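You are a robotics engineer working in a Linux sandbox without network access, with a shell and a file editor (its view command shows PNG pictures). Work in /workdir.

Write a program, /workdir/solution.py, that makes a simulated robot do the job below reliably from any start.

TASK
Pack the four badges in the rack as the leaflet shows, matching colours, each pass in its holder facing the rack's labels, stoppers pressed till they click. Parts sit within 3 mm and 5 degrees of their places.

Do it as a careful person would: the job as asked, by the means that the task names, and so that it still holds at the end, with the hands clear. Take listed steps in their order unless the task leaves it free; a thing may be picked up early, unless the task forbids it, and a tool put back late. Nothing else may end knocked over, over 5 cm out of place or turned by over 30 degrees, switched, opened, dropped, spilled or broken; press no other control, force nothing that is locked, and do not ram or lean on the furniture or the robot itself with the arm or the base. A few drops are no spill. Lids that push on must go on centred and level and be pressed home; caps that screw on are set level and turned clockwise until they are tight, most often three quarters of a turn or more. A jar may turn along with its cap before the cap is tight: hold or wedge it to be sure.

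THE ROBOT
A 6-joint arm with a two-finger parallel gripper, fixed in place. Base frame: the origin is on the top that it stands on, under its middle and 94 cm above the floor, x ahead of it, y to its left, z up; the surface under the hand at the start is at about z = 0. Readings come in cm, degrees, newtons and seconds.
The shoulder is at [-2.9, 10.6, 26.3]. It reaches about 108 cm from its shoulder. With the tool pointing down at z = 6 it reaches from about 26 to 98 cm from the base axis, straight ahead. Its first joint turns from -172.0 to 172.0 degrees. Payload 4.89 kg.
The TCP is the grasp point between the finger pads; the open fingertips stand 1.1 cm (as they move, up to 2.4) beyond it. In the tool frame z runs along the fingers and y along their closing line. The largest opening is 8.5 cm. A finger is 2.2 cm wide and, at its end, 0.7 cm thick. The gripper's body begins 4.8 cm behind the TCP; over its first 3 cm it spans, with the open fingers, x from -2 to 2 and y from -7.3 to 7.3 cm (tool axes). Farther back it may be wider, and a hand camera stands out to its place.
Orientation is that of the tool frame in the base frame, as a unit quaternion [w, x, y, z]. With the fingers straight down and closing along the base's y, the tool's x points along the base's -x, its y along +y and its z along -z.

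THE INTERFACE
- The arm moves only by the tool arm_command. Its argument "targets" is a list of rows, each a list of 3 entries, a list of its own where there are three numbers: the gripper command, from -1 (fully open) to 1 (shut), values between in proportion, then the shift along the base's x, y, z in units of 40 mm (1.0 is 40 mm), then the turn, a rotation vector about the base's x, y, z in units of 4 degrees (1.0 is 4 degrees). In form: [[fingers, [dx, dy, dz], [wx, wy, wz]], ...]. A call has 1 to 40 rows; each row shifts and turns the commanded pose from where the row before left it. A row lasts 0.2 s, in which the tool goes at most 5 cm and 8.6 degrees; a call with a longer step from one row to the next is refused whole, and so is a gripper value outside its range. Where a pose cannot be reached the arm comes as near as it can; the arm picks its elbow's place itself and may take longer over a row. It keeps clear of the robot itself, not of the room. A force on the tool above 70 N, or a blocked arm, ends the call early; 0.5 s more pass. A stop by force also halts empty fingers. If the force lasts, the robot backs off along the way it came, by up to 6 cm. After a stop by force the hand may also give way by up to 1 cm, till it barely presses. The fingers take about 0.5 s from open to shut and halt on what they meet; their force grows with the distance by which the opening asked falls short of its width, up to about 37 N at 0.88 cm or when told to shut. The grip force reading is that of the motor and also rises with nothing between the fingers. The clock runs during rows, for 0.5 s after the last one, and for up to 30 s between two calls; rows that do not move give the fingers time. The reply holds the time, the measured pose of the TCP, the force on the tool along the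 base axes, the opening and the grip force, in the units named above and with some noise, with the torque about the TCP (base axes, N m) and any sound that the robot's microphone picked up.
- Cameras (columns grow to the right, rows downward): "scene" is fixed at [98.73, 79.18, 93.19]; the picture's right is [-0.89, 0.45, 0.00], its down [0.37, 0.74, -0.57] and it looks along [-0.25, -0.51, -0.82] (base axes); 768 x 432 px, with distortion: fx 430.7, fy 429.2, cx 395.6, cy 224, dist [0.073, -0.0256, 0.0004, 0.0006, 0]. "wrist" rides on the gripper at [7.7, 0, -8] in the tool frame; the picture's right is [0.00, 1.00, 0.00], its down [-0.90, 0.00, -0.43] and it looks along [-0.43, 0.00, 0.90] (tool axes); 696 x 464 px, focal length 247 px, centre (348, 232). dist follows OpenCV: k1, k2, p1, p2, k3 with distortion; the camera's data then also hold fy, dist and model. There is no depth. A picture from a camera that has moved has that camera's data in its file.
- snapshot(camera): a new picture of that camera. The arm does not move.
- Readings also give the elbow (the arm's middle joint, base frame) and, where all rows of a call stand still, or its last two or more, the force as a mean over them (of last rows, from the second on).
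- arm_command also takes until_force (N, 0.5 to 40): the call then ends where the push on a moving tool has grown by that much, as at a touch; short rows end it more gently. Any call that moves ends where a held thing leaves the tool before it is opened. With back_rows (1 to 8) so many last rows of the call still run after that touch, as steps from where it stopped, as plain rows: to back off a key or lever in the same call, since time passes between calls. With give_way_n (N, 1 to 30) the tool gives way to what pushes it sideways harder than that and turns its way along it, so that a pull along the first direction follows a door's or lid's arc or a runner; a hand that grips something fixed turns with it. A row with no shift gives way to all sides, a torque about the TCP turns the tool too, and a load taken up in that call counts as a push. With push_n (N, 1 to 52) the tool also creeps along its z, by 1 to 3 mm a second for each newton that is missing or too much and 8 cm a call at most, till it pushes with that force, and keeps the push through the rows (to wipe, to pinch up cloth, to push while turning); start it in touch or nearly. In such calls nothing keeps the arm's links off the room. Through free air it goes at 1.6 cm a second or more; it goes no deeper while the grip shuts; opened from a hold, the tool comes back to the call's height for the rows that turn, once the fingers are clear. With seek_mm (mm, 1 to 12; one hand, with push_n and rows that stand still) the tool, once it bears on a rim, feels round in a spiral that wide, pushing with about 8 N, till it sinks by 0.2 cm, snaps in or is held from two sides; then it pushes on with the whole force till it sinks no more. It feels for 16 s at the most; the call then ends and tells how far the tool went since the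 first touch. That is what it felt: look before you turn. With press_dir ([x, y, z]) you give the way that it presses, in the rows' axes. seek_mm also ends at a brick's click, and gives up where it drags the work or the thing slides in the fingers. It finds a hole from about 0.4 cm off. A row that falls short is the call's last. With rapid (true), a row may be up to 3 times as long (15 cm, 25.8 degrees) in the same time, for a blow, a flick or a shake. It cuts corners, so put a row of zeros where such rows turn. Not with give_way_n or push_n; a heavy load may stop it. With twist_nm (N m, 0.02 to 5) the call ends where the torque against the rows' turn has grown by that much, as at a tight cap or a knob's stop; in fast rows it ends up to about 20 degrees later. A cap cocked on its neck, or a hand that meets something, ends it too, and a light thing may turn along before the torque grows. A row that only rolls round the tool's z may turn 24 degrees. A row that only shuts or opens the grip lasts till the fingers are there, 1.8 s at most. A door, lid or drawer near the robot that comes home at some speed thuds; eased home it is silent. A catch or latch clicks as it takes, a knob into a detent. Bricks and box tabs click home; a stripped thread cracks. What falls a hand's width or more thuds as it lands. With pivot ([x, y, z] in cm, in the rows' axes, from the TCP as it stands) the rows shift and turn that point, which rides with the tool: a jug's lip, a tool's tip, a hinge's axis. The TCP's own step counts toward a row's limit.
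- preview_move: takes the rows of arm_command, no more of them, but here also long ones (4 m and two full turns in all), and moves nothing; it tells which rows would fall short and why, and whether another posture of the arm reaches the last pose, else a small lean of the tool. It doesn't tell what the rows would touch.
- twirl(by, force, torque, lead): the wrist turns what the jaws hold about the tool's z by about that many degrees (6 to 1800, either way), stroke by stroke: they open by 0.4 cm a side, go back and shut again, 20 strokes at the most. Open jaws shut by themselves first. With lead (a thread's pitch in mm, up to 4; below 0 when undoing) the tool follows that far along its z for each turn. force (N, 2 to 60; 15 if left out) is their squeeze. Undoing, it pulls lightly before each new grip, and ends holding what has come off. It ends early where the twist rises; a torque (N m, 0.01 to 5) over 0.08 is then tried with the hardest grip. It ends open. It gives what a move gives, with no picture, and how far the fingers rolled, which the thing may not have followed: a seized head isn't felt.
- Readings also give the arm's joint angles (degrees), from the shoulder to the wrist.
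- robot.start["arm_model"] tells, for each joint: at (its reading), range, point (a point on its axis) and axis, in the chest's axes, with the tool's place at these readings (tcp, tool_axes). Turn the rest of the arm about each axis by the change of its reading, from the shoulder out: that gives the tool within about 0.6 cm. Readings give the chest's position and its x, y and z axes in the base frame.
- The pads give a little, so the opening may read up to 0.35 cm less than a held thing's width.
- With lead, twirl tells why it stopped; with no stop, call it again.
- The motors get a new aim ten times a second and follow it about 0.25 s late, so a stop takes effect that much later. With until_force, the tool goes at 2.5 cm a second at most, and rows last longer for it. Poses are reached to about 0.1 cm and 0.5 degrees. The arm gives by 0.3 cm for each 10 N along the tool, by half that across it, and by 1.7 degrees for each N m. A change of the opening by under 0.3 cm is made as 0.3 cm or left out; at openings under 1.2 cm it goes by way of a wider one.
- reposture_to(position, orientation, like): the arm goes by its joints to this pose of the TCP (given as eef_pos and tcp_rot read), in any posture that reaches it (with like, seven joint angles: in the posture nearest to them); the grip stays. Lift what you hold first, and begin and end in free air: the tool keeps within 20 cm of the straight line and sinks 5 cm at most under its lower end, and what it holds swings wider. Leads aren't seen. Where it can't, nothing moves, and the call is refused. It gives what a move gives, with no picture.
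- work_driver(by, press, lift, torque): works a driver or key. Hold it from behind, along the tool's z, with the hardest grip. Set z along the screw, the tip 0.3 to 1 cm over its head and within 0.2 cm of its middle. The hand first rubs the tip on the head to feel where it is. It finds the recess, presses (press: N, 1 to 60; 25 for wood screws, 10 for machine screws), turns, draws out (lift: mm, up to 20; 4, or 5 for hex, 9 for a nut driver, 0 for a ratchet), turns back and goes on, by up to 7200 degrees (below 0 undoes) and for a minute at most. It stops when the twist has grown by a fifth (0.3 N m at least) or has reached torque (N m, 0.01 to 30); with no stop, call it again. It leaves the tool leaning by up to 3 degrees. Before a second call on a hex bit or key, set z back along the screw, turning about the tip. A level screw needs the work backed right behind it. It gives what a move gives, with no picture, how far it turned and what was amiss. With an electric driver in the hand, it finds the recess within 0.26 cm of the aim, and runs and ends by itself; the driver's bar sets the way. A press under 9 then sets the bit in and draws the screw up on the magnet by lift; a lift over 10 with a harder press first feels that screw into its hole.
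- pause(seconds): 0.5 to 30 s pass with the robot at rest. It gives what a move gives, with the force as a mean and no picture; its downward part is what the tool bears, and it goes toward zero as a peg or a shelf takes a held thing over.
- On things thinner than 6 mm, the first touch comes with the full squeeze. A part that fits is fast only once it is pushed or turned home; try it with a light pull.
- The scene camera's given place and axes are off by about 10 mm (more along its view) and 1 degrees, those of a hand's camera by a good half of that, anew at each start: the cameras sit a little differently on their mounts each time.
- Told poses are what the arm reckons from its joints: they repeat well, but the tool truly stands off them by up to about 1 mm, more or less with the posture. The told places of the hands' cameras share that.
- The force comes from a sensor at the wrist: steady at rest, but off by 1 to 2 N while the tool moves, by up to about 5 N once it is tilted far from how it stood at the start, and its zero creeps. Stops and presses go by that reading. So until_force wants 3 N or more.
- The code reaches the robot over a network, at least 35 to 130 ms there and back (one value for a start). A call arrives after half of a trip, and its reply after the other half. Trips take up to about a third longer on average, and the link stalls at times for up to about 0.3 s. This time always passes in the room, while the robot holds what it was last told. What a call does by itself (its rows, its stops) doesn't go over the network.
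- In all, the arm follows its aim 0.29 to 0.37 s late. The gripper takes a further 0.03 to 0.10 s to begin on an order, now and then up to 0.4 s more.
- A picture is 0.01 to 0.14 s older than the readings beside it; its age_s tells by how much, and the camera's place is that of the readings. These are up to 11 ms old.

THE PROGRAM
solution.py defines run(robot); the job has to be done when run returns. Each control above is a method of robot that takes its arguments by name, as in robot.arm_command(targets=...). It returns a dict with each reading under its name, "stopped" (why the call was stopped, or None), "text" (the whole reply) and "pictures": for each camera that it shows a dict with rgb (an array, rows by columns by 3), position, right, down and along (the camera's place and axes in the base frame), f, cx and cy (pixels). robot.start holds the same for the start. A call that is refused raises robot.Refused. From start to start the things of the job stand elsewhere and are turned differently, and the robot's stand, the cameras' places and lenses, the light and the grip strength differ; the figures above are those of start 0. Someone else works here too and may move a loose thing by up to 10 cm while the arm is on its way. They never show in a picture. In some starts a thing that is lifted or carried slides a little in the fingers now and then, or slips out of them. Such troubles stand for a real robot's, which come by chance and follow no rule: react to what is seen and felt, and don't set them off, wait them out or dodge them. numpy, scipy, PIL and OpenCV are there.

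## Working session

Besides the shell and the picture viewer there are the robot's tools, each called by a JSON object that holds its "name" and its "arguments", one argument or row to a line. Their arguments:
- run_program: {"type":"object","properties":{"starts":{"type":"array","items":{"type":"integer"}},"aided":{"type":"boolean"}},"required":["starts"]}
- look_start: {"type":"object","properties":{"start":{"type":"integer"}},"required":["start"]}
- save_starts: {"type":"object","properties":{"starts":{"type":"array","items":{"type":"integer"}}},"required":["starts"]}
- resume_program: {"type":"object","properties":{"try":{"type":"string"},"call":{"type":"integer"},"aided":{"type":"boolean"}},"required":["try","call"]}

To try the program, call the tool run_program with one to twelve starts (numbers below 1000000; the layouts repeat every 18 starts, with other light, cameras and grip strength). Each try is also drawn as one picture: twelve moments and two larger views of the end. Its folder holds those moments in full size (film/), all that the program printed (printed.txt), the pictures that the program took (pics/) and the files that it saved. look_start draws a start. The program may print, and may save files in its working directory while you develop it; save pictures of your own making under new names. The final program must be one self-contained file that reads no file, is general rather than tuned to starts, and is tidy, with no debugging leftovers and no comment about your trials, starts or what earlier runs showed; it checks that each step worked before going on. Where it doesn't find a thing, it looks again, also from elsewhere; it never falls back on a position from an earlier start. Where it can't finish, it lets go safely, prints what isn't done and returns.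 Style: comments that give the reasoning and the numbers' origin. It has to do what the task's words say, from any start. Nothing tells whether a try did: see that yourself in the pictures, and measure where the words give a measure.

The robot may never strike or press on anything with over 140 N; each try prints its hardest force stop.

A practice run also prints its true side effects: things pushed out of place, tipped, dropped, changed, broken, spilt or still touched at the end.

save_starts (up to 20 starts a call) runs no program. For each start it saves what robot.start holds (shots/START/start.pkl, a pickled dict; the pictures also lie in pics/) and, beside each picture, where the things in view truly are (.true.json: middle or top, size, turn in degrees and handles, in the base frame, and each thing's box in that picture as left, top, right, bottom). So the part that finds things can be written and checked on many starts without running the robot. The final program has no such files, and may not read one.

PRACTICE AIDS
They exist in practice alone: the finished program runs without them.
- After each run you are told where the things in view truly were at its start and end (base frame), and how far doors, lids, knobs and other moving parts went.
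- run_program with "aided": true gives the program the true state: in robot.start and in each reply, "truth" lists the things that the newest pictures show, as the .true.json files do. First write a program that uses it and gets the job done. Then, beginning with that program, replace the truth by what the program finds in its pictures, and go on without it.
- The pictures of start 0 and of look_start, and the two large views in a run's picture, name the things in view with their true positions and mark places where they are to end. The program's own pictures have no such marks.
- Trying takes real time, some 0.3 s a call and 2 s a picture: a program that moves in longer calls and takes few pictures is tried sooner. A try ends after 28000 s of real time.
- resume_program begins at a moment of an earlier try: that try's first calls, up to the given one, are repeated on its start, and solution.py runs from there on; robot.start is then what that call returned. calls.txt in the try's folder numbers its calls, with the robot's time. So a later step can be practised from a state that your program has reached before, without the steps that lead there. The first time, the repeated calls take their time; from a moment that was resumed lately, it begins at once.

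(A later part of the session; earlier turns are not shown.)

```bash
cd /workdir; cat src/d_reach.py src/dd_fallen.py src/e_arm.py
```

```text
# ------------------------------------------------------------------------------- reaching

# The arm's build, read off robot.start["arm_model"]: where its first two axes cross, its
# links' lengths and the ranges of its six joints, each less a few degrees.
SHOULDER = np.array([6.0, 0.0, 26.3])
UPPER_ARM, FOREARM, WRIST_SIDE, WRIST_OUT, HAND = 42.5, 39.2, 13.4, 10.0, 24.2
JOINT_RANGES = np.array([(-168, 168), (-93, 110), (8, 162), (-64, 271), (15, 165), (-174, 174)])


def reach_of(pose):
    return np.linalg.norm(pose[:3, 3] - SHOULDER)


def cross(a, b):
    return np.array([a[1] * b[2] - a[2] * b[1], a[2] * b[0] - a[0] * b[2], a[0] * b[1] - a[1] * b[0]])


def forward(joints):
    """The tool's pose at these joint angles, and the links as (from, to, radius)."""
    base, shoulder, elbow, pitch, swing, roll = np.radians(joints)
    out = np.array([np.cos(base), np.sin(base), 0])
    side = cross(UP, out)
    bend = SHOULDER + UPPER_ARM * (out * np.sin(shoulder) + UP * np.cos(shoulder))
    wrist = bend + FOREARM * (out * np.sin(shoulder + elbow) + UP * np.cos(shoulder + elbow))
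    link = out * np.cos(shoulder + elbow - pitch) - UP * np.sin(shoulder + elbow - pitch)
    z = side * np.cos(swing) + cross(side, link) * np.sin(swing)
    x = -link * np.cos(roll) + cross(link, z) * np.sin(roll)
    knuckle = wrist + WRIST_SIDE * side + WRIST_OUT * link
    tool = shift(*knuckle + HAND * z)
    tool[:3, :3] = np.c_[x, cross(z, x), z]
    return tool, [(SHOULDER + 13.8 * side, bend + 13.8 * side, 5.0), (bend + 2 * side, bend + 15 * side, 5.8),
                  (bend, wrist, 3.9), (wrist - 1.3 * side, wrist + WRIST_SIDE * side, 4.0),
                  (knuckle - 12 * link, knuckle, 4.0), (knuckle - 2 * z, knuckle + 13.5 * z, 4.0)]


def inverse(tool):
    """The joint angles for a tool pose, elbow up as at the start; None if it is out of reach."""
    x, z = tool[:3, 0], tool[:3, 2]
    knuckle = tool[:3, 3] - HAND * z - SHOULDER
    radius = np.hypot(*knuckle[:2])
    if radius < WRIST_SIDE + 3:
        return None
    base = np.arctan2(knuckle[1], knuckle[0]) - np.arcsin(WRIST_SIDE / radius)
    out = np.array([np.cos(base), np.sin(base), 0])
    side = cross(UP, out)
    link = cross(z, side) / max(np.linalg.norm(cross(z, side)), 1e-9)
    a, b = (knuckle - WRIST_OUT * link) @ out, (knuckle - WRIST_OUT * link)[2]
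    elbow = np.arccos(np.clip((a * a + b * b - UPPER_ARM ** 2 - FOREARM ** 2) / (2 * UPPER_ARM * FOREARM), -1, 1))
    shoulder = np.arctan2(a, b) - np.arctan2(FOREARM * np.sin(elbow), UPPER_ARM + FOREARM * np.cos(elbow))
    joints = np.degrees([base, shoulder, elbow, shoulder + elbow - np.arctan2(-link[2], link @ out),
                         np.arccos(z @ side), np.arctan2(x @ cross(link, z), -x @ link)])
    return joints if ((joints > JOINT_RANGES[:, 0]) & (joints < JOINT_RANGES[:, 1])).all() else None


@functools.lru_cache(maxsize=None)
def hand_balls(opening):
    """The gripper and its camera as balls (x, y, z, radius) in the tool frame."""
    points = filled(hand_blocks(opening), 2.2)
    radius = np.where(points[:, 2] > -2.5, 0.0, 0.4)    # nothing to spare at the fingertips
    return np.vstack([np.c_[points, radius], [8.5, 0, -9.5, 3.8], [5.0, 0, -11.0, 3.5]])


# The robot's own plate and the mast on it, measured in pictures, and the table.
FIXTURES = [(np.eye(4), [block(0, -4, 15.5, 19, 0, 10.3), block(-9, -16, 5, 5, 0, 120),
                         block(0, 0, 300, 300, -9, 0)])]


class Room:
    """What the arm has to keep clear of, as (pose, blocks)."""

    def __init__(self, things):
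        things = [(inv(pose), b) for pose, blocks in [*FIXTURES, *things] for b in blocks]
        self.turns = np.array([back[:3, :3].T for back, _ in things])
        self.middles = np.array([np.mean(b, 0) - back[:3, 3] for back, b in things])[:, None]
        self.halves = np.array([np.subtract(b[1], b[0]) / 2 for _, b in things])[:, None]

    def distance(self, points):
        """How far each point is from the nearest thing; below 0 inside it."""
        outside = np.abs(points @ self.turns - self.middles) - self.halves
        return (np.linalg.norm(np.maximum(outside, 0), axis=2) + np.minimum(outside.max(2), 0)).min(0)

    def clearance(self, joints, opening, load=()):
        """The least distance from the arm, and from the points of its load, to anything."""
        tool, links = forward(joints)
        hand = np.vstack([hand_balls(opening), np.c_[np.reshape(load, (-1, 3)), np.zeros(len(load))]])
        points, radii = [apply(tool, hand[:, :3])], [hand[:, 3]]
        column = np.linalg.norm(points[0] - points[0].clip([*SHOULDER[:2], 0], SHOULDER), axis=1) - 8
        for a, b, radius in links:
            points.append(np.linspace(a, b, 2 + int(np.linalg.norm(b - a) / 2.5)))
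            radii.append(np.full(len(points[-1]), radius))
        return min((self.distance(np.vstack(points)) - np.concatenate(radii)).min(), (column - radii[0]).min())

    def admits(self, tools, opening, spare=0.3):
        """Whether the arm reaches all these tool poses, touching nothing, with travel left for corrections."""
        joints = [inverse(tool) for tool in tools]
        if any(q is None for q in joints):
            return False
        travel_left = np.minimum(joints - JOINT_RANGES[:, 0], JOINT_RANGES[:, 1] - joints)
        return ((travel_left > (4, 4, 9, 4, 10, 4)).all() and np.ptp(joints, axis=0)[5] < 150
                and all(self.clearance(q, opening) > spare for q in joints))


def grasps(hold, most):
    """Tool poses, in the thing's frame, for a grip on its top edge; the upright ones first.

    A grip on the faces leaves the hand free to lean in their plane, which adds up to 14 cm of reach.
    """
    for lean in sorted(range(-most, most + 1, 5), key=abs):
        corner = 1.1 * abs(np.sin(np.radians(lean)))    # a leaning fingertip's corner goes lower
        for flip in (0, 180):
            yield (shift(z=hold.top - hold.depth + corner) @ turn(y=lean) @ turn(z=flip) @ DOWN
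                   @ shift(z=-finger_tip(hold.width)))


def grasps_fallen(kind):
    """(tool pose in the part's frame, hold) for a fallen part, the handiest first: on its faces from
    a side edge, or across its width from a face.  The hand leans from the part's top by 40 degrees or more."""
    leans = sorted(range(40, 141, 10), key=lambda lean: abs(lean - 58))
    ways = [(kind.hold, 90, kind.size[0] - kind.hold.depth)]
    if kind in ACROSS:
        ways.append((ACROSS[kind], 0, ACROSS[kind].top - ACROSS[kind].depth))
    for (hold, bearing, tips), share, lean in itertools.product(ways, (0.74, 0.9, 0.42, 0.16), leans):
        corner = 1.1 * abs(np.cos(np.radians(lean)))
        for side, flip in itertools.product((0, 180), repeat=2):
            yield (turn(z=bearing + side) @ shift(0, tips + corner, share * kind.size[2]) @ turn(x=-lean)
                   @ turn(z=90 + flip) @ DOWN @ shift(z=-finger_tip(hold.width))), hold

# ------------------------------------------------------------------- seeing a fallen part

def on_edges(views, points, tangents):
    """How well each point, of rows of them, lies on an edge along its tangent in all views: up to 1."""
    total = count = 0
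    for view in views:
        uv = view.project(points)
        way = unit(view.project(points + 0.1 * tangents) - uv) @ (1, -1j)
        total = total - (sample(view.edges, uv) @ (1, 1j) * way ** 2).real
        count = count + sample(view.free, uv)
    return total / np.maximum(count, 2.5)       # two views can agree by chance


def straight_edges(view, things):
    """The rays to both ends of each straight edge in a view, less the edges of the known things."""
    grey = np.uint8(np.clip(view.image.mean(2) * 15, 0, 255))
    lines = cv2.createLineSegmentDetector(quant=0.7).detect(grey)[0].reshape(-1, 2, 2)
    lines = lines[(np.linalg.norm(lines[:, 0] - lines[:, 1], axis=1) > 12) & sample(view.free, lines).all(1)]
    rays = np.dstack([(lines - view.centre) / view.f, np.ones((len(lines), 2))]) @ view.camera[:3, :3].T
    eye = view.camera[:3, 3]
    for pose, blocks in things:
        normal = unit(np.cross(rays[:, 0], rays[:, 1]))
        known = ~view.in_sight(eye + 150 * rays.mean(1), [(pose, np.add(blocks, [[-0.5], [0.5]]))])
        known &= np.abs(normal @ pose[:3, :3]).min(1) < 0.04
        if len(blocks) > 4:             # the rack and the stands are modelled edge for edge
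            corners = unit(apply(pose, [corners_of(*b) for b in blocks]) - eye)
            known &= ((np.abs(corners @ normal.T) < 0.008).sum(1) > 1).any(0)
        rays = rays[~known]
    return rays


def distinct(rows, scores, room, spare, count):
    """Indices of the best rows of points that lie mostly clear of the known things, and apart."""
    kept = []
    for k in np.argsort(-scores):
        if (len(kept) < count and (room.distance(rows[k]) > spare).mean() > 0.6
                and all(np.linalg.norm((rows[k] - rows[other]).mean(0)) > 0.6 for other in kept)):
            kept.append(k)
    return kept


def loose_edges(views, things, centre, radius):
    """The ends, in space, of edges that many views agree on and that belong to no known thing."""
    found = [np.zeros((0, 2, 3))]
    seen = [(view.camera[:3, 3], straight_edges(view, things)) for view in views]
    for (eye, rays), (other_eye, others) in itertools.permutations(seen, 2):
        # Each edge in one view is cut with the plane of each edge in the other.
        normal = unit(np.cross(others[:, 0], others[:, 1]))
        slant = np.einsum("aek,bk->abe", rays, normal) + 1e-12
        ends = eye + rays[:, None] * ((normal @ (other_eye - eye))[:, None] / slant)[..., None]
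        middle, length = ends.mean(2), np.linalg.norm(ends[:, :, 0] - ends[:, :, 1], axis=2)
        overlap = np.einsum("abek,bk->abe", np.cross(others, (middle - other_eye)[:, :, None]), normal) * (1, -1) > 0
        sound = overlap & (np.abs(slant) > 0.1) & (ends[..., 2] > 0) & (ends[..., 2] < 15)
        found.append(ends[sound.all(2) & (length > 2.5) & (length < 12.5)
                          & (np.linalg.norm(middle - centre, axis=2) < radius)])
    ends = np.concatenate(found)[:30000]        # the most rows that OpenCV samples at once
    if not len(ends):
        return ends
    rows, way = np.linspace(ends[:, 0], ends[:, 1], 12, axis=1)[:, 1:-1], ends[:, 1:] - ends[:, :1]
    scores = on_edges(views, rows, unit(way)).mean(1) * np.linalg.norm(way, axis=(1, 2)) ** 0.25
    return ends[distinct(rows, scores, Room(things), 0.1, 40)]


def guess_fallen(views, kind, things, centre, radius):
    """Likely poses of a part: it is laid against each loose edge and swung round it."""
    half_x, half_y, height = (3.5, 0, BUNDLE.size[2]) if kind is BUNDLE else kind.size
    swings = np.array([turn(x=angle) @ corner for angle in range(0, 360, 8)
                       for corner in (shift(half_x, half_y), shift(half_x, -half_y), turn(y=90) @ shift(half_x))])
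    edges = loose_edges(views, things, centre, radius)
    poses = np.reshape([pose_of(a, [b - a, np.cross(UP, b - a), np.cross(b - a, np.cross(UP, b - a))]) @ swings
                        for a, b in [*edges, *edges[:, ::-1]]], (-1, 4, 4))
    if not len(poses):
        return []
    shape = Shape(face_outline(half_x, 0, 0, height)) if kind is BUNDLE else FALLEN[kind]
    turns, along = poses[:, :3, :3].swapaxes(1, 2), np.abs(shape.tangents[::2, 0]) > 0.7
    rows = shape.points[::2] @ turns + poses[:, None, :3, 3]
    hits = on_edges(views, rows, shape.tangents[::2] @ turns)
    resting = np.abs(rows[..., 2].min(1) - 2) < 2.5     # on the table, a stand or the rack's walls
    scores = (hits[:, along].mean(1) + hits[:, ~along].mean(1)) * resting
    return [pose @ end for pose in poses[distinct(rows, scores, Room(things), -0.2, 25)]
            for end in (np.eye(4), upended(kind))]


def upended(kind):
    return shift(z=kind.size[2]) @ turn(y=180)


def fit_fallen(views, kind, guesses, room, hiders, likeness):
    """(merit, pose) of the best fit in all six freedoms.  A fit loses merit for what is hidden
    of it, for reaching into other things or hanging in the air, and by likeness(pose), 0 to 1."""
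    shape, middle = FALLEN[kind], shift(z=kind.size[2] / 2)

    def judged(guess):
        fit = Fit(views, shape, guess, (1, 1, 1, 10, 10, 10), (4, 3, 2, 2), hiders)
        shown = sum(len(match.points) for match in fit.matches) / len(views) / len(shape.points)
        distance = room.distance(apply(fit.pose, shape.points))
        rests = (distance > -0.15).mean() * (distance.min() < 0.6)
        return fit.support * np.sqrt(shown) * rests * likeness(fit.pose), fit.pose

    fits = [judged(guess) for guess in guesses]
    # Edges side by side trap a fit, so the best ones start again from a little way off.
    for nudges in np.random.default_rng(0).normal(0, (0.25,) * 3 + (4,) * 3, (2, 5, 6)):
        fits += [judged(pose @ middle @ shift(*nudge[:3]) @ turn(*nudge[3:]) @ inv(middle))
                 for _, pose in sorted(fits, key=lambda fit: -fit[0])[:4] for nudge in nudges]
    return max(fits, key=lambda fit: fit[0], default=(0, None))

# --------------------------------------------------------------------------------- moving

def perch(tool, height):
    """The joints for this tool pose raised to a height, and drawn in if that is out of reach."""
    inward = np.r_[SHOULDER[:2] - tool[:2, 3], 0]
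    for share in (0, 0.03, 0.06, 0.1, 0.15, 0.2, 0.3, -0.2, -0.5):
        joints = inverse(shift(*inward * share) @ raised(tool, max(height - tool[2, 3], 0)))
        if joints is not None:
            return joints
    return None


def glide(start, goal):
    """Joint angles from start to goal, so close together that each step fits in one row."""
    probes = [forward(q)[0] for q in np.linspace(start, goal, 7)]
    rows = 6 * max(max(np.divide(gap(a, b), (4.0, 7.5))) for a, b in zip(probes, probes[1:]))
    return list(np.linspace(start, goal, 2 + int(rows))[1:])


class Arm:
    """The robot's moves and pictures, and its newest readings."""

    def __init__(self, robot):
        self.robot, self.reply, self.mount = robot, robot.start, Mount(robot.start)
        self.fingers, self.aim = -1.0, self.pose    # as commanded; each row counts from the aim
        self.held = 0.0                 # the width of what it holds
        self.load = ()                  # points all through that, in the tool frame

    @property
    def pose(self):
        w, x, y, z = self.reply["tcp_rot"]
        return pose_of(self.reply["eef_pos"], Rotation.from_quat([x, y, z, w]).as_matrix().T)

    @property
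    def joints(self):
        return np.delete(self.reply["joint angles"], 2)     # the third reading is a dummy

    @property
    def opening(self):
        return self.reply["width"]

    def follow(self, poses, rest=1, **options):
        """One row to each pose and some at rest.  Returns whether nothing stopped the arm."""
        rows = []
        for pose in poses:
            # The robot rounds each row to 0.01 cm; unless the aim does too, the errors add up.
            move, spin = (part.round(2) for part in step_between(self.aim, pose))
            rows.append([self.fingers, (move / 4).tolist(), (spin / 4).tolist()])
            self.aim = shift(*self.aim[:3, 3] + move) @ turn(*spin) @ shift(*-self.aim[:3, 3]) @ self.aim
        rows += [[self.fingers, [0, 0, 0], [0, 0, 0]]] * rest
        for first in range(0, len(rows), 40):
            try:
                self.reply = self.robot.arm_command(targets=rows[first:first + 40], **options)
            except self.robot.Refused as refusal:
                self.aim = self.pose
                raise Trouble(f"a move was refused: {refusal}") from refusal
            log('cmd', len(rows), options, self.reply); in_hand(self)  #DBG
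            if self.reply["stopped"]:
                self.aim = self.pose
            if self.held and (self.opening < self.held / 2 or "left the tool" in (self.reply["stopped"] or "")):
                self.held, self.load = 0.0, ()
                raise Lost("a part slipped out of the fingers")
            if self.reply["stopped"]:
                return False
        log('      lag', *step_between(self.aim, self.pose))  #DBG
        if gap(self.aim, self.pose)[0] > 1.5:
            self.aim = self.pose
            raise Trouble("the arm fell short of its aim")
        # A third of what is left over is a steady offset between the aim and the arm; the rest is scatter.
        self.aim = between(self.aim, self.pose, 0.33)
        return True

    def straight(self, target, step=2.0, **options):
        start = self.aim
        rows = 1 + int(max(np.divide(gap(start, target), (step, 3 * step))))
        if self.follow([between(start, target, (k + 1) / rows) for k in range(rows)], **options):
            return True
        if "on the row's line" in self.reply["stopped"]:    # a touch leaves the aim abreast of the tool
            way = step_between(start, target)[0]
            self.aim = between(start, target, step_between(start, self.pose)[0] @ way / (way @ way))
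        return False

    def rise(self, height, step=2.0, **options):
        return self.straight(raised(self.aim, height), step, **options)

    def route(self, target, room):
        """Joint angles to the target: the direct way if it is clear, else over the top of things."""
        opening, load = np.ceil(self.opening * 2) / 2, self.load
        start, goal = self.joints, inverse(target)
        if goal is None:
            return None
        # The lagging arm cuts corners, so the way keeps 2 cm clear unless its ends have less.
        spare = min(2.0, *(room.clearance(q, opening, load) - 0.2 for q in (start, goal)))
        for height in (0, 22, 30, 38, 46, 56):
            stops = [start, *([perch(self.pose, height), perch(target, height)] if height else []), goal]
            if all(q is not None for q in stops):
                way = [q for a, b in zip(stops, stops[1:]) for q in glide(a, b)]
                halves = [(a + b) / 2 for a, b in zip([start, *way], way)]
                if all(room.clearance(q, opening, load) > spare for q in way + halves):
                    return way
        return None

    def travel(self, target, room):
        way = self.route(target, room)
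        if way is None:
            raise Trouble("no clear way for the arm")
        if not self.follow([forward(q)[0] for q in way[:-1]] + [target], rest=2):
            raise Trouble(f"stopped on the way: {self.reply['stopped']}")

    def grip(self, opening):
        self.fingers, self.held, self.load = float(np.clip(1 - opening / 4.25, -1, 1)), 0.0, ()
        self.follow([], rest=2)

    def look(self):
        shot = self.robot.snapshot(camera="wrist")  #DBG
        return keep(View(shot["pictures"]["wrist"], self.opening, self.mount), shot)  #DBG
        return View(self.robot.snapshot(camera="wrist")["pictures"]["wrist"], self.opening, self.mount)
```

```bash
cd /workdir; cat src/f_kit.py
```

```text
# ------------------------------------------------------------------------- finding the kit

# log(red / green), log(blue / green) and log lightness against the table, as the wrist camera shows them.
COLOURS = {"orange": (0.55, -0.8, -0.95), "black": (0.12, -0.15, -1.35),
           "blue": (-0.25, 0.35, -0.95), "green": (-0.25, -0.4, -1.0)}
# For each coloured kind: the patch that shows its colour, lines that cross a mark on one face only,
# and the spread along them that parts the marked face from the plain one (below 0: the back is marked).
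# A pass's front goes from white to its band (over 0.2 against under 0.07); a holder's back has a clip
# (over 0.11 against under 0.06).
MARKS = {PASS: (patch(2.0, 0.1, 7.0, 7.9), patch(1.8, 0.1, 4.7, 7.7).swapaxes(0, 1), 0.14),
         BUNDLE: (patch(2.8, 0.6, 3.2, 4.8), patch(1.4, 0.2, 6.6, 8.6), -0.08)}


def hue(tints):
    """One colour from several views of a patch, in the terms of COLOURS."""
    red, green, blue = np.average([colour for _, colour in tints], 0, [weight for weight, _ in tints])
    return np.array([red - green, blue - green, (red + green + blue) / 3])


def name_colours(hues, names):
    """Gives each hue another of the names; None unless one way of doing so is clearly the best."""
    ways = sorted((np.sum(np.subtract(hues, [COLOURS[name] for name in way]) ** 2), way)
                  for way in itertools.permutations(names))
    # Swapping even the two closest of the four colours adds over 0.5.
    return ways[0][1] if len(ways) == 1 or ways[1][0] - ways[0][0] > 0.3 else None


def part_tints(views, kind, pose, hiders):
    """The tints of a part's coloured patch, on both of its faces."""
    return [t for side in (0, 180) for t in tint(views, pose @ turn(z=side), MARKS[kind][0], (0, 1, 0), hiders)]


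def facing(views, kind, pose, hiders):
    """Above 0 if a part's front is where the pose has it, below if its back is; a close look counts about 1."""
    _, lines, limit = MARKS[kind]
    return sum(weight * front * np.sign(limit) * np.clip(2 * np.log(spread / abs(limit)), -1, 1) for front in (1, -1)
               for weight, spread in pattern(views, pose @ turn(z=90 - 90 * front), lines, hiders))


def likeness(views, kind, colour, pose, hiders):
    """How much the colours at a pose look like those of the part, 0 to 1."""
    if kind in MARKS:
        tints = part_tints(views, kind, pose, hiders)
        # Turned up to the lamp, a colour looks up to twice as strong.
        errors = [min(np.sum((hue([t]) - np.multiply(COLOURS[colour], (k, k, 1))) ** 2) for k in (1, 1.5, 2))
                  for t in tints]
        return np.exp(-np.array(errors)).sum() / max(len(tints), 2)
    # A sleeve's floor is bluer than its open mouth, by 0.1 or more.
    ends = [[t for side in (UP, -UP) for t in tint(views, pose, filled([block(0, 0, 3, 0.4, z, z)], 0.4), side, hiders)]
            for z in (0.1, 11.5)]
    return 0.8 if not all(ends) or (hue(ends[0]) - hue(ends[1])) @ (-1, 1, 0) < 0 else 1


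class Stray:
    """A part that has fallen; its pose is None as long as it has not been found."""

    def __init__(self, kind, colour):
        self.kind, self.colour, self.pose = kind, colour, None
        self.spot = None                # where it was lost or last seen
        self.fresh = False              # whether it has just been seen, so that its pose can be trusted
        self.searches = 0               # how often it was sought again, with nothing else left to do


class Stand:
    """A stand, and the parts still in it as {slot: (colour, turn of the part's front)}."""

    def __init__(self, kind, pose):
        self.kind, self.pose = kind, pose
        self.parts = {slot: (None, 0) for slot in kind.slots}
        self.studied = False
        self.home = None                # where it stood before it was pulled nearer

    def part(self, slot):
        return self.pose @ shift(*slot, 1.0) @ turn(z=self.parts[slot][1])


class Kit:
    """What is known of the things on the table, and the looks that find it out."""

    def __init__(self, arm):
        self.arm, self.rack, self.leaflet = arm, None, None
        self.stands, self.stoppers, self.strays = {}, [], []
        self.labels = []                # each pocket's colour
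        self.packed = [0] * 4           # how many of the four steps are done at each pocket

    def things(self, *without, sight=False):
        """All known things but the named ones, as (pose, blocks) that bar the arm or else the sight."""
        # The arm keeps off the rack and the stands as wholes, unless a fallen part may lie between their walls.
        things, fine = {}, sight or self.strays
        if self.rack is not None:
            things["rack"] = self.rack, RACK.blocks if fine else [RACK.blocks[0], block(0, 0, 20.5, 1.75, 0, 4)]
            things.update({k: (self.rack, [self.badge(k)]) for k in range(4) if self.packed[k]})
        if self.leaflet is not None:
            things["board"] = self.leaflet @ LEAFLET_LEAN, [block(0, -0.25, 21.8, 0.25, 0, 29.9)]
            things["prop"] = self.leaflet, [block(0, -10, 15, 10, 0, 1), block(0, -13, 11, 6, 0, 9)]
        for kind, stand in self.stands.items():
            things[kind] = stand.pose, kind.stand.blocks if fine else [block(0, 0, *kind.base, 0, kind.top)]
            half_x, half_y, height = kind.size
            for slot in stand.parts:
                things[kind, slot] = stand.part(slot), kind.opaque if sight else [block(0, 0, half_x, half_y + 0.4, 0, height)]
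        for k, pose in enumerate(self.stoppers):
            things[STOPPER, k] = pose, [STOPPER.body]
        for stray in self.strays:
            if stray.pose is not None:
                things[stray] = stray.pose, stray.kind.opaque if sight else [stray.kind.body]
        return [thing for name, thing in things.items() if name not in without]

    def room(self, *without):
        return Room(self.things(*without))

    def hiders(self, *without):
        return self.things(*without, sight=True)

    def stand_hiders(self, stand):
        """What would hide a stand at a pose: the other things, and the parts that move with it."""
        kind = stand.kind
        others = self.hiders(kind, *((kind, slot) for slot in stand.parts))
        return lambda pose: others + [(pose @ shift(*slot, 1.0), kind.opaque) for slot in stand.parts]

    def rack_hiders(self, held):
        others = self.hiders("rack", *range(4)) + held
        return lambda pose: others + [(pose, [self.badge(k) for k in range(4) if self.packed[k]])]

    def badge(self, k):
        return block(POCKET_X[k], 0, *SLEEVE.size[:2], 0, RIM + 1.2 * (self.packed[k] > 3))

    def on_table(self, points):
        """Whether the points lie among the things, and so on the table, whose edges are not known."""
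        corners = [apply(pose, corners_of(*b)) for pose, blocks in self.things("board") for b in blocks]
        hull = cv2.convexHull(np.vstack(corners + [np.zeros((1, 3))])[:, :2].astype(np.float32))
        return all(cv2.pointPolygonTest(hull, p[:2].tolist(), True) > -0.5 for p in points)

    def free_places(self, near, half_x, half_y, *without):
        """Places on the table, the nearest first, with a patch of this size and 2 cm more clear round them."""
        room, patch_points = self.room(*without), filled([block(0, 0, half_x, half_y, 3, 3)], 2)
        spots = [apply(self.rack, (x, y, 0)) for x in range(-40, 41, 4) for y in range(-40, 21, 4)]
        for spot in sorted(spots, key=lambda spot: np.linalg.norm(spot - near[:3, 3])):
            for yaw in range(0, 360, 45):
                place = flat(*spot[:2], yaw_of(near) + yaw)
                around = apply(place, patch_points)
                if room.distance(around).min() > 2.9 and self.on_table(around):
                    yield place

    def handy_places(self, stray, half_x, half_y):
        """Free places for a stray, beginning in its direction at the middle of the arm's reach."""
        spot = SHOULDER[:2] + 65 * unit(stray.pose[:2, 3] - SHOULDER[:2])
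        return self.free_places(flat(*spot, 0), half_x, half_y, stray)

    def look_at(self, point, azimuth, slant, distance=28, span=(0, 0, 0)):
        """A view of the point from about this side and slant, as a list; empty if the arm can't get it.

        It also takes in the places that lie span to either side of the point.
        """
        arm, room = self.arm, self.room()
        outward = np.degrees(np.arctan2(point[1], point[0] - SHOULDER[0]))
        leans = sorted(itertools.product((0, -20, 20, -40, -60), (0, -25, 25)), key=np.linalg.norm)
        for aside, extra in itertools.product((0, -20, 20, -40, 40), (0, 8)):
            eye = point + apply(turn(z=azimuth + aside) @ turn(y=slant), UP * (distance + extra))
            for ahead, across in leans:
                tools = [turn(z=outward) @ turn(across, ahead) @ turn(z=yaw) @ DOWN for yaw in range(0, 360, 20)]
                for tool in sorted(tools, key=lambda tool: gap(tool, arm.pose)[1]):
                    tool[:3, 3] = eye - apply(tool, arm.mount.true[:3, 3])
                    x, y, z = apply(inv(tool @ arm.mount.true), point + np.outer((0, -1, 1), span)).T
                    # The point has to show above the fingers, with room round it.
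                    if (abs(x[0]) < 0.7 * z[0] and -0.5 * z[0] < y[0] < -0.22 * z[0] and tool[2, 3] > 15
                            and (abs(x) < 1.3 * z).all() and (abs(y + 0.35 * z) < 0.4 * z).all()
                            and room.admits([tool], 8.5, 2) and arm.route(tool, room)):
                        arm.travel(tool, room)
                        return [arm.look()]
        return []

    def look_over(self, pose):
        """A view from nearly straight above, leaning to the robot's side."""
        return self.look_at(pose[:3, 3], np.degrees(np.arctan2(-pose[1, 3], -pose[0, 3])), 10, 34)

    def sweep(self, radius, height, step):
        """Views along an arc high over the table, with the pictures' long side pointing outward."""
        views, azimuths = [], range(-90, 111, step)     # farther round, the robot's mast is in the way
        for azimuth in sorted(azimuths, reverse=bool(self.arm.pose[1, 3] > 0)):
            self.arm.travel(flat(*SHOULDER[:2], azimuth) @ shift(radius, 0, height) @ turn(z=-90) @ DOWN, self.room())
            views.append(self.arm.look())
        return views

    def roll_views(self, point, height):
        """Four views from one place over the point.  Only the last joint turns, so that the arm's
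        own error, which changes with its posture, is the same in all of them."""
        room, joints = self.room(), None
        outward = np.degrees(np.arctan2(point[1], point[0] - SHOULDER[0]))
        rolls = np.array([-135, -45, 45, 135]) * (1 if self.arm.joints[5] < 0 else -1)
        for level in range(height, 45, 3):
            joints = perch(flat(*point[:2], outward) @ DOWN, level)
            tools = [forward([*joints[:5], roll])[0] for roll in rolls] if joints is not None else []
            if tools and all(room.admits([tool], 8.5, 2) for tool in tools):
                return [self.arm.travel(tool, room) or self.arm.look() for tool in tools]
        return []

    def explore(self):
        """Finds the rack, calibrates the camera on it, and finds everything else."""
        arm = self.arm
        # Nothing is known yet, so the hand goes straight up and stays above the leaflet, 26 cm high.
        arm.rise(max(45 - arm.pose[2, 3], 0), step=4)
        _TAG[0] = 'survey'  #DBG
        views = self.sweep(52, 58, 30)
        rack = rough_rack(views)
        if rack is None:
            views += self.sweep(66, 45, 25)
            rack = rough_rack(views)
        if rack is None:
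            raise Trouble("the rack was not found")
        _TAG[0] = 'high'  #DBG
        high = self.roll_views(rack[:3, 3], 32)
        views += high
        fit = calibrate(views, rack, 4)
        self.rack = fit.pose
        log('high calibration', xyy(self.rack), fit.support, arm.mount.true[:3, 3])  #DBG
        self.find_leaflet(views)
        if not self.read_labels(views):
            for side, x in itertools.product((-90, 90), (-10, 10)):
                views += self.look_at(apply(self.rack, (x, 0, 0)), yaw_of(self.rack) + side, 20, 40)
            if not self.read_labels(views):
                raise Trouble("the rack's labels could not be read")
        for kind in (SLEEVE, BUNDLE, PASS):
            if not self.find_stand(kind, views, self.rack, 60):
                views += self.sweep(66, 45, 25)
                if not self.find_stand(kind, views, self.rack, 90):
                    raise Trouble(f"the stand of the {kind.name}s was not found")
        # The inserts need the camera right to 0.05 cm at close range, so it is calibrated again there.
        _TAG[0] = 'low'  #DBG
        ends = sorted((apply(self.rack, (x, 0, 0)) for x in (-7, 7)), key=np.linalg.norm)
        low = self.roll_views(ends[0], 17)
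        fit = Fit(low + high, RACK, self.rack, CALIBRATION, (4, 3, 2, 2), self.hiders("rack"))
        log('low calibration', xyy(fit.pose), fit.support, arm.mount.true[:3, 3])  #DBG
        if fit.support < FOUND:
            raise Trouble("the camera could not be calibrated")
        self.rack = fit.pose
        views += low
        self.find_leaflet(views)
        self.spot_stoppers(views, self.rack, 65)
        for pose in self.stoppers: tcheck('stopper', 'stopper', pose, 1.7)  #DBG

    def read_labels(self, views):
        """Turns the rack's frame so that y points to the labels; returns whether their colours were clear."""
        hiders, sides = self.hiders(), []
        for rack in (self.rack, self.rack @ turn(z=180)):
            tints = [tint(views, rack @ shift(x), filled([block(0, 2.55, 3.6, 0.3, 1.25, 1.25)], 0.3), UP, hiders)
                     + tint(views, rack @ shift(x), patch(3.6, 1.8, 1.9, 3.4), (0, 1, 0), hiders) for x in POCKET_X]
            seen = [hue(t) for t in tints if t]
            sides.append((np.std(seen, 0).sum() if len(seen) > 1 else 0, rack, seen))
        spread, self.rack, seen = max(sides, key=lambda side: side[0])
        log('labels', [round(float(s[0]), 2) for s in sides], np.array(seen))  #DBG
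        # Plain wood spreads by 0.15, the labels by about 1.
        self.labels = name_colours(seen, COLOURS) if spread > 0.4 and len(seen) == 4 else None
        return bool(self.labels)

    def find_leaflet(self, views):
        """The leaflet faces the rack from one side, and is found only so that the arm keeps off it."""
        beside = [(apply(self.rack, (0, -32 * side, 0)), 22, yaw_of(self.rack) + 90 - 90 * side + np.arange(-27, 28, 1.5))
                  for side in (1, -1)]
        for regions in (beside, [(self.rack[:3, 3], 70, np.arange(0, 360, 2))]):
            fits = [Fit(views, LEAFLET, pose, (2, 2, 0, 0, 0, 3), (6, 4, 3, 2),
                        [(pose @ LEAFLET_LEAN, [block(0, -0.3, 20, 0.2, 1, 29)])])
                    for region in regions for _, pose in search(views, LEAFLET, *region, 5, cell=0.5)]
            best = max(fits, key=lambda fit: fit.support * sum(len(match.points) for match in fit.matches))
            log('leaflet', xyy(inv(self.rack) @ best.pose), [round(float(f.support), 2) for f in fits])  #DBG
            if best.support > 0.25:
                self.leaflet = best.pose
                return
        raise Trouble("the leaflet, which the arm has to keep off, was not found")

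    def find_stand(self, kind, views, near, radius):
        """Puts a stand at its likeliest place where no other wooden thing is; returns whether there was one."""
        others = Room([(self.rack, [block(0, 0, 21.2, 3.2, 0, 4)])] + [
            (s.pose, [block(0, 0, *k.base, 0, 4)]) for k, s in self.stands.items() if k is not kind])
        for score, pose in search(views, kind.stand, near[:2, 3], radius, range(0, 180, 4), 60, 0.5, wooden=True):
            if score > 0.3 and others.distance(apply(pose, kind.stand.points) * (1, 1, 0) + 2 * UP).min() > -1:
                log('stand', kind.name, xyy(pose), score)  #DBG
                stand = self.stands.setdefault(kind, Stand(kind, pose))
                stand.pose = pose if (inv(stand.pose) @ pose)[0, 0] > 0 else pose @ turn(z=180)
                return True
        return False

    def study(self, kind):
        """Looks at a stand from both sides for its exact place and its parts' colours and fronts.

        Returns how far it stands from where it was thought to be.
        """
        stand = self.stands[kind]
        _TAG[0] = 'study ' + kind.name  #DBG
        before, views = stand.pose, []
        # 30 degrees sees well over the nearer row.  One view alone can't tell the slots' edges apart.
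        for sides, slant, distance in (((-90, 90), 30, 28), ((-90, 90), 12, 34), ((-130, -50, 50, 130), 38, 34)):
            for side in sides:
                views += self.look_at(apply(stand.pose, (0, 0, 5)), yaw_of(stand.pose) + side, slant, distance,
                                      span=9 * stand.pose[:3, 0])
            if len(views) < 2:
                continue
            fit = relocate(views, kind.stand, stand.pose, self.stand_hiders(stand))
            if fit.support < SURE and self.find_stand(kind, views, before, 20):
                fit = locate(views, kind.stand, stand.pose, *NEAR, self.stand_hiders(stand))
            stand.pose = fit.pose if fit.support > FOUND else before
            log('studied', kind.name, xyy(fit.pose), fit.support, len(views))  #DBG
            unread = kind in MARKS and any(colour is None for colour, _ in stand.parts.values())
            if fit.support > SURE and (not unread or self.read_parts(stand, views)):
                break
        else:
            raise Trouble(f"the {kind.name}s in their stand could not be made out")
        if stand.home is not None and gap(before, stand.pose)[0] > 2:
            stand.home = stand.pose @ inv(before) @ stand.home  # someone else has moved it
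        stand.studied = True
        for slot in stand.parts: tcheck(str(stand.parts[slot]), kind.name, stand.part(slot), kind.size[2])  #DBG
        return gap(before, stand.pose)[0]

    def study_rack(self):
        """Looks at the whole rack from both sides.  Returns how far it stands from where it was thought to be."""
        _TAG[0] = 'study rack'  #DBG
        views = []
        for side in (-90, 90):
            views += self.look_at(self.rack[:3, 3], yaw_of(self.rack) + side, 12, 42, span=32 * self.rack[:3, 0])
        fit = relocate(views, RACK, self.rack, self.rack_hiders([]))
        log('! studied rack', xyy(inv(self.rack) @ fit.pose), fit.support, len(views))  #DBG
        if fit.support < FOUND:
            raise Trouble("the rack was not found again")
        moved, self.rack = gap(self.rack, fit.pose)[0], fit.pose
        return moved

    def read_parts(self, stand, views):
        """Finds each part's colour and front.  Returns whether the views showed them well enough."""
        parts = [(views, stand.kind, stand.pose @ shift(*slot, 1.0), self.hiders((stand.kind, slot)))
                 for slot in stand.parts]
        tints, votes = [part_tints(*part) for part in parts], [facing(*part) for part in parts]
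        # A part whose own faces tell little is taken to face as the others in its stand do.
        log('votes', np.array(votes, float))  #DBG
        votes = np.array(votes) + 0.25 * sum(votes)
        wanted = [c for c, done in zip(self.labels, self.packed) if done == STEPS.index(stand.kind)]
        colours = all(tints) and name_colours([hue(t) for t in tints], wanted)
        log('hues', np.array([hue(t) for t in tints if t]), colours, 'votes', votes)  #DBG
        if not colours or np.abs(votes).min() < 0.4:
            return False
        for slot, colour, vote in zip(list(stand.parts), colours, votes):
            stand.parts[slot] = colour, 0 if vote > 0 else 180
        return True

    def spot_stoppers(self, views, near, radius):
        """Adds the stoppers within the radius that are not known yet, the surest first."""
        hiders, taken = self.hiders(), self.room()
        top = filled([block(0, 0, 3.6, 0.6, 1.7, 1.7)], 0.6)
        found = []
        for score, pose in search(views, STOPPER_HEAD, near[:2, 3], radius, range(0, 180, 5), 30, 0.35, hiders=hiders):
            fit = Fit(views, STOPPER_HEAD, pose, hiders=hiders)
            tints = tint(views, fit.pose, top, UP, hiders)
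            if fit.support > 0.4: log('  stopper?', xyy(fit.pose), score, fit.support, hue(tints) if tints else None)  #DBG
            # A stopper's top is white, at least as light as the table, and lies inside no other thing.
            if (fit.support > SURE and tints and np.abs(hue(tints)[:2]).max() < 0.15 and hue(tints)[2] > -0.1
                    and taken.distance(apply(fit.pose, top)).min() > 0):
                found.append((score + fit.support, fit.pose))
        for _, pose in sorted(found, key=lambda f: -f[0]):
            if (len(self.stoppers) < sum(done < 4 for done in self.packed)
                    and self.room().distance(apply(pose, top)).min() > 0):
                self.stoppers.append(pose)

    def seek_stoppers(self):
        """Looks for a missing stopper: from high up again, then more closely all round the rack."""
        _TAG[0] = 'seek'  #DBG
        self.spot_stoppers(self.sweep(60, 50, 25), self.rack, 75)
        for y, x in itertools.product((-20, 10), (0, 30, -30, 55, -55)):
            if not self.stoppers:
                spot = self.rack @ shift(x, y)
                self.spot_stoppers(self.look_over(spot), spot, 24)
        if not self.stoppers:
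            raise Trouble("a stopper was not found")

    def look_round(self, point, count, slant, distance):
        return [view for azimuth in range(slant, slant + 360, 360 // count)
                for view in self.look_at(point, azimuth, slant, distance)]

    def back_in_stand(self, stray, views):
        """Whether a stray stands straight in a slot of its stand; if so it counts as the stand's again."""
        kind, stand, hiders = stray.kind, self.stands[stray.kind], self.hiders(stray)
        for slot in set(kind.slots) - set(stand.parts):
            pose = stand.pose @ shift(*slot, 1.0)
            support = Fit(views, FALLEN[kind], pose, (0.02, 0.02, 0.02, 0.3, 0.05, 0.05), hiders=hiders).support
            vote = facing(views, kind, pose, hiders) if kind in MARKS else 1
            log('  in slot?', slot, round(support, 2), vote, likeness(views, kind, stray.colour, pose, hiders))  #DBG
            if support > FOUND and abs(vote) > 0.2 and likeness(views, kind, stray.colour, pose, hiders) > 0.4:
                stand.parts[slot] = stray.colour, 0 if vote > 0 else 180
                self.strays.remove(stray)
                return True
        return False

    def track_down(self, stray, spot):
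        """Looks for a stray round a spot, and then round its likeliest place until closer looks bear that out."""
        def credit(pose):
            as_expected = expected is not None and gap(pose, expected)[0] < 1.5
            return likeness(views, kind, stray.colour, pose, hiders) * (1.5 if as_expected else 1)

        def best(guesses, centre, radius):
            guesses = guesses + guess_fallen(views, kind, things, centre, radius)
            if kind is SLEEVE:          # upright on the table, it is too faint to show single edges
                guesses += [pose for _, pose in search(views, FALLEN[kind], centre, radius, range(0, 180, 5), 20, 0.35)
                            if Room(things).distance(apply(pose, FALLEN[kind].points + UP)).min() > 0][:5]
            merit, pose = fit_fallen(views, kind, guesses, Room(things), hiders, credit)  #DBG
            if pose is not None: log('! tracked', len(views), round(merit, 2), apply(pose, (0, 0, kind.size[2] / 2)), 'z', pose[:3, 2], 'y', pose[:3, 1]); tcheck('tracked', kind.name, pose, kind.size[2])  #DBG
            return merit, pose  #DBG
            return fit_fallen(views, kind, guesses, Room(things), hiders, credit)

        kind, expected, things, hiders = stray.kind, stray.pose, self.things(stray), self.hiders(stray)
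        stray.spot, stray.pose, stray.fresh = np.r_[spot[:2], 3], None, False
        _TAG[0] = 'track ' + kind.name  #DBG
        views = self.look_round(stray.spot, 6, 22, 36)
        if self.back_in_stand(stray, views):
            return
        # True fits score 0.25 to 0.75, and false ones up to 0.38.
        merit, pose = best([] if expected is None else [expected @ turn(x=a) for a in range(-27, 28, 9)], stray.spot, 28)
        if merit < 0.38:
            views += self.sweep(66, 45, 20)
            merit, pose = best([] if pose is None else [pose], stray.spot, 50)
        for slant in (30, 14, 38):
            if merit < 0.15:
                break
            stray.pose, before = pose, apply(pose, (0, 0, kind.size[2] / 2))
            views = views[-7:] + self.look_round(before, 4, slant, 26)
            merit, pose = best([pose, pose @ upended(kind)], before, 12)
            middle = apply(pose, (0, 0, kind.size[2] / 2))
            vote = facing(views, kind, pose, hiders) if kind in MARKS else 1
            if merit > 0.2 and np.linalg.norm(middle - before) < 1 and abs(vote) > 0.4:
                # Whatever reaches down to the table rests on it.
                lowest = apply(pose, FALLEN[kind].points)[:, 2].min()
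                stray.pose = raised(pose, -lowest * (lowest < 0.4)) @ turn(z=0 if vote > 0 else 180)
                stray.spot, stray.fresh = middle, True
                return
        stray.pose = None
```

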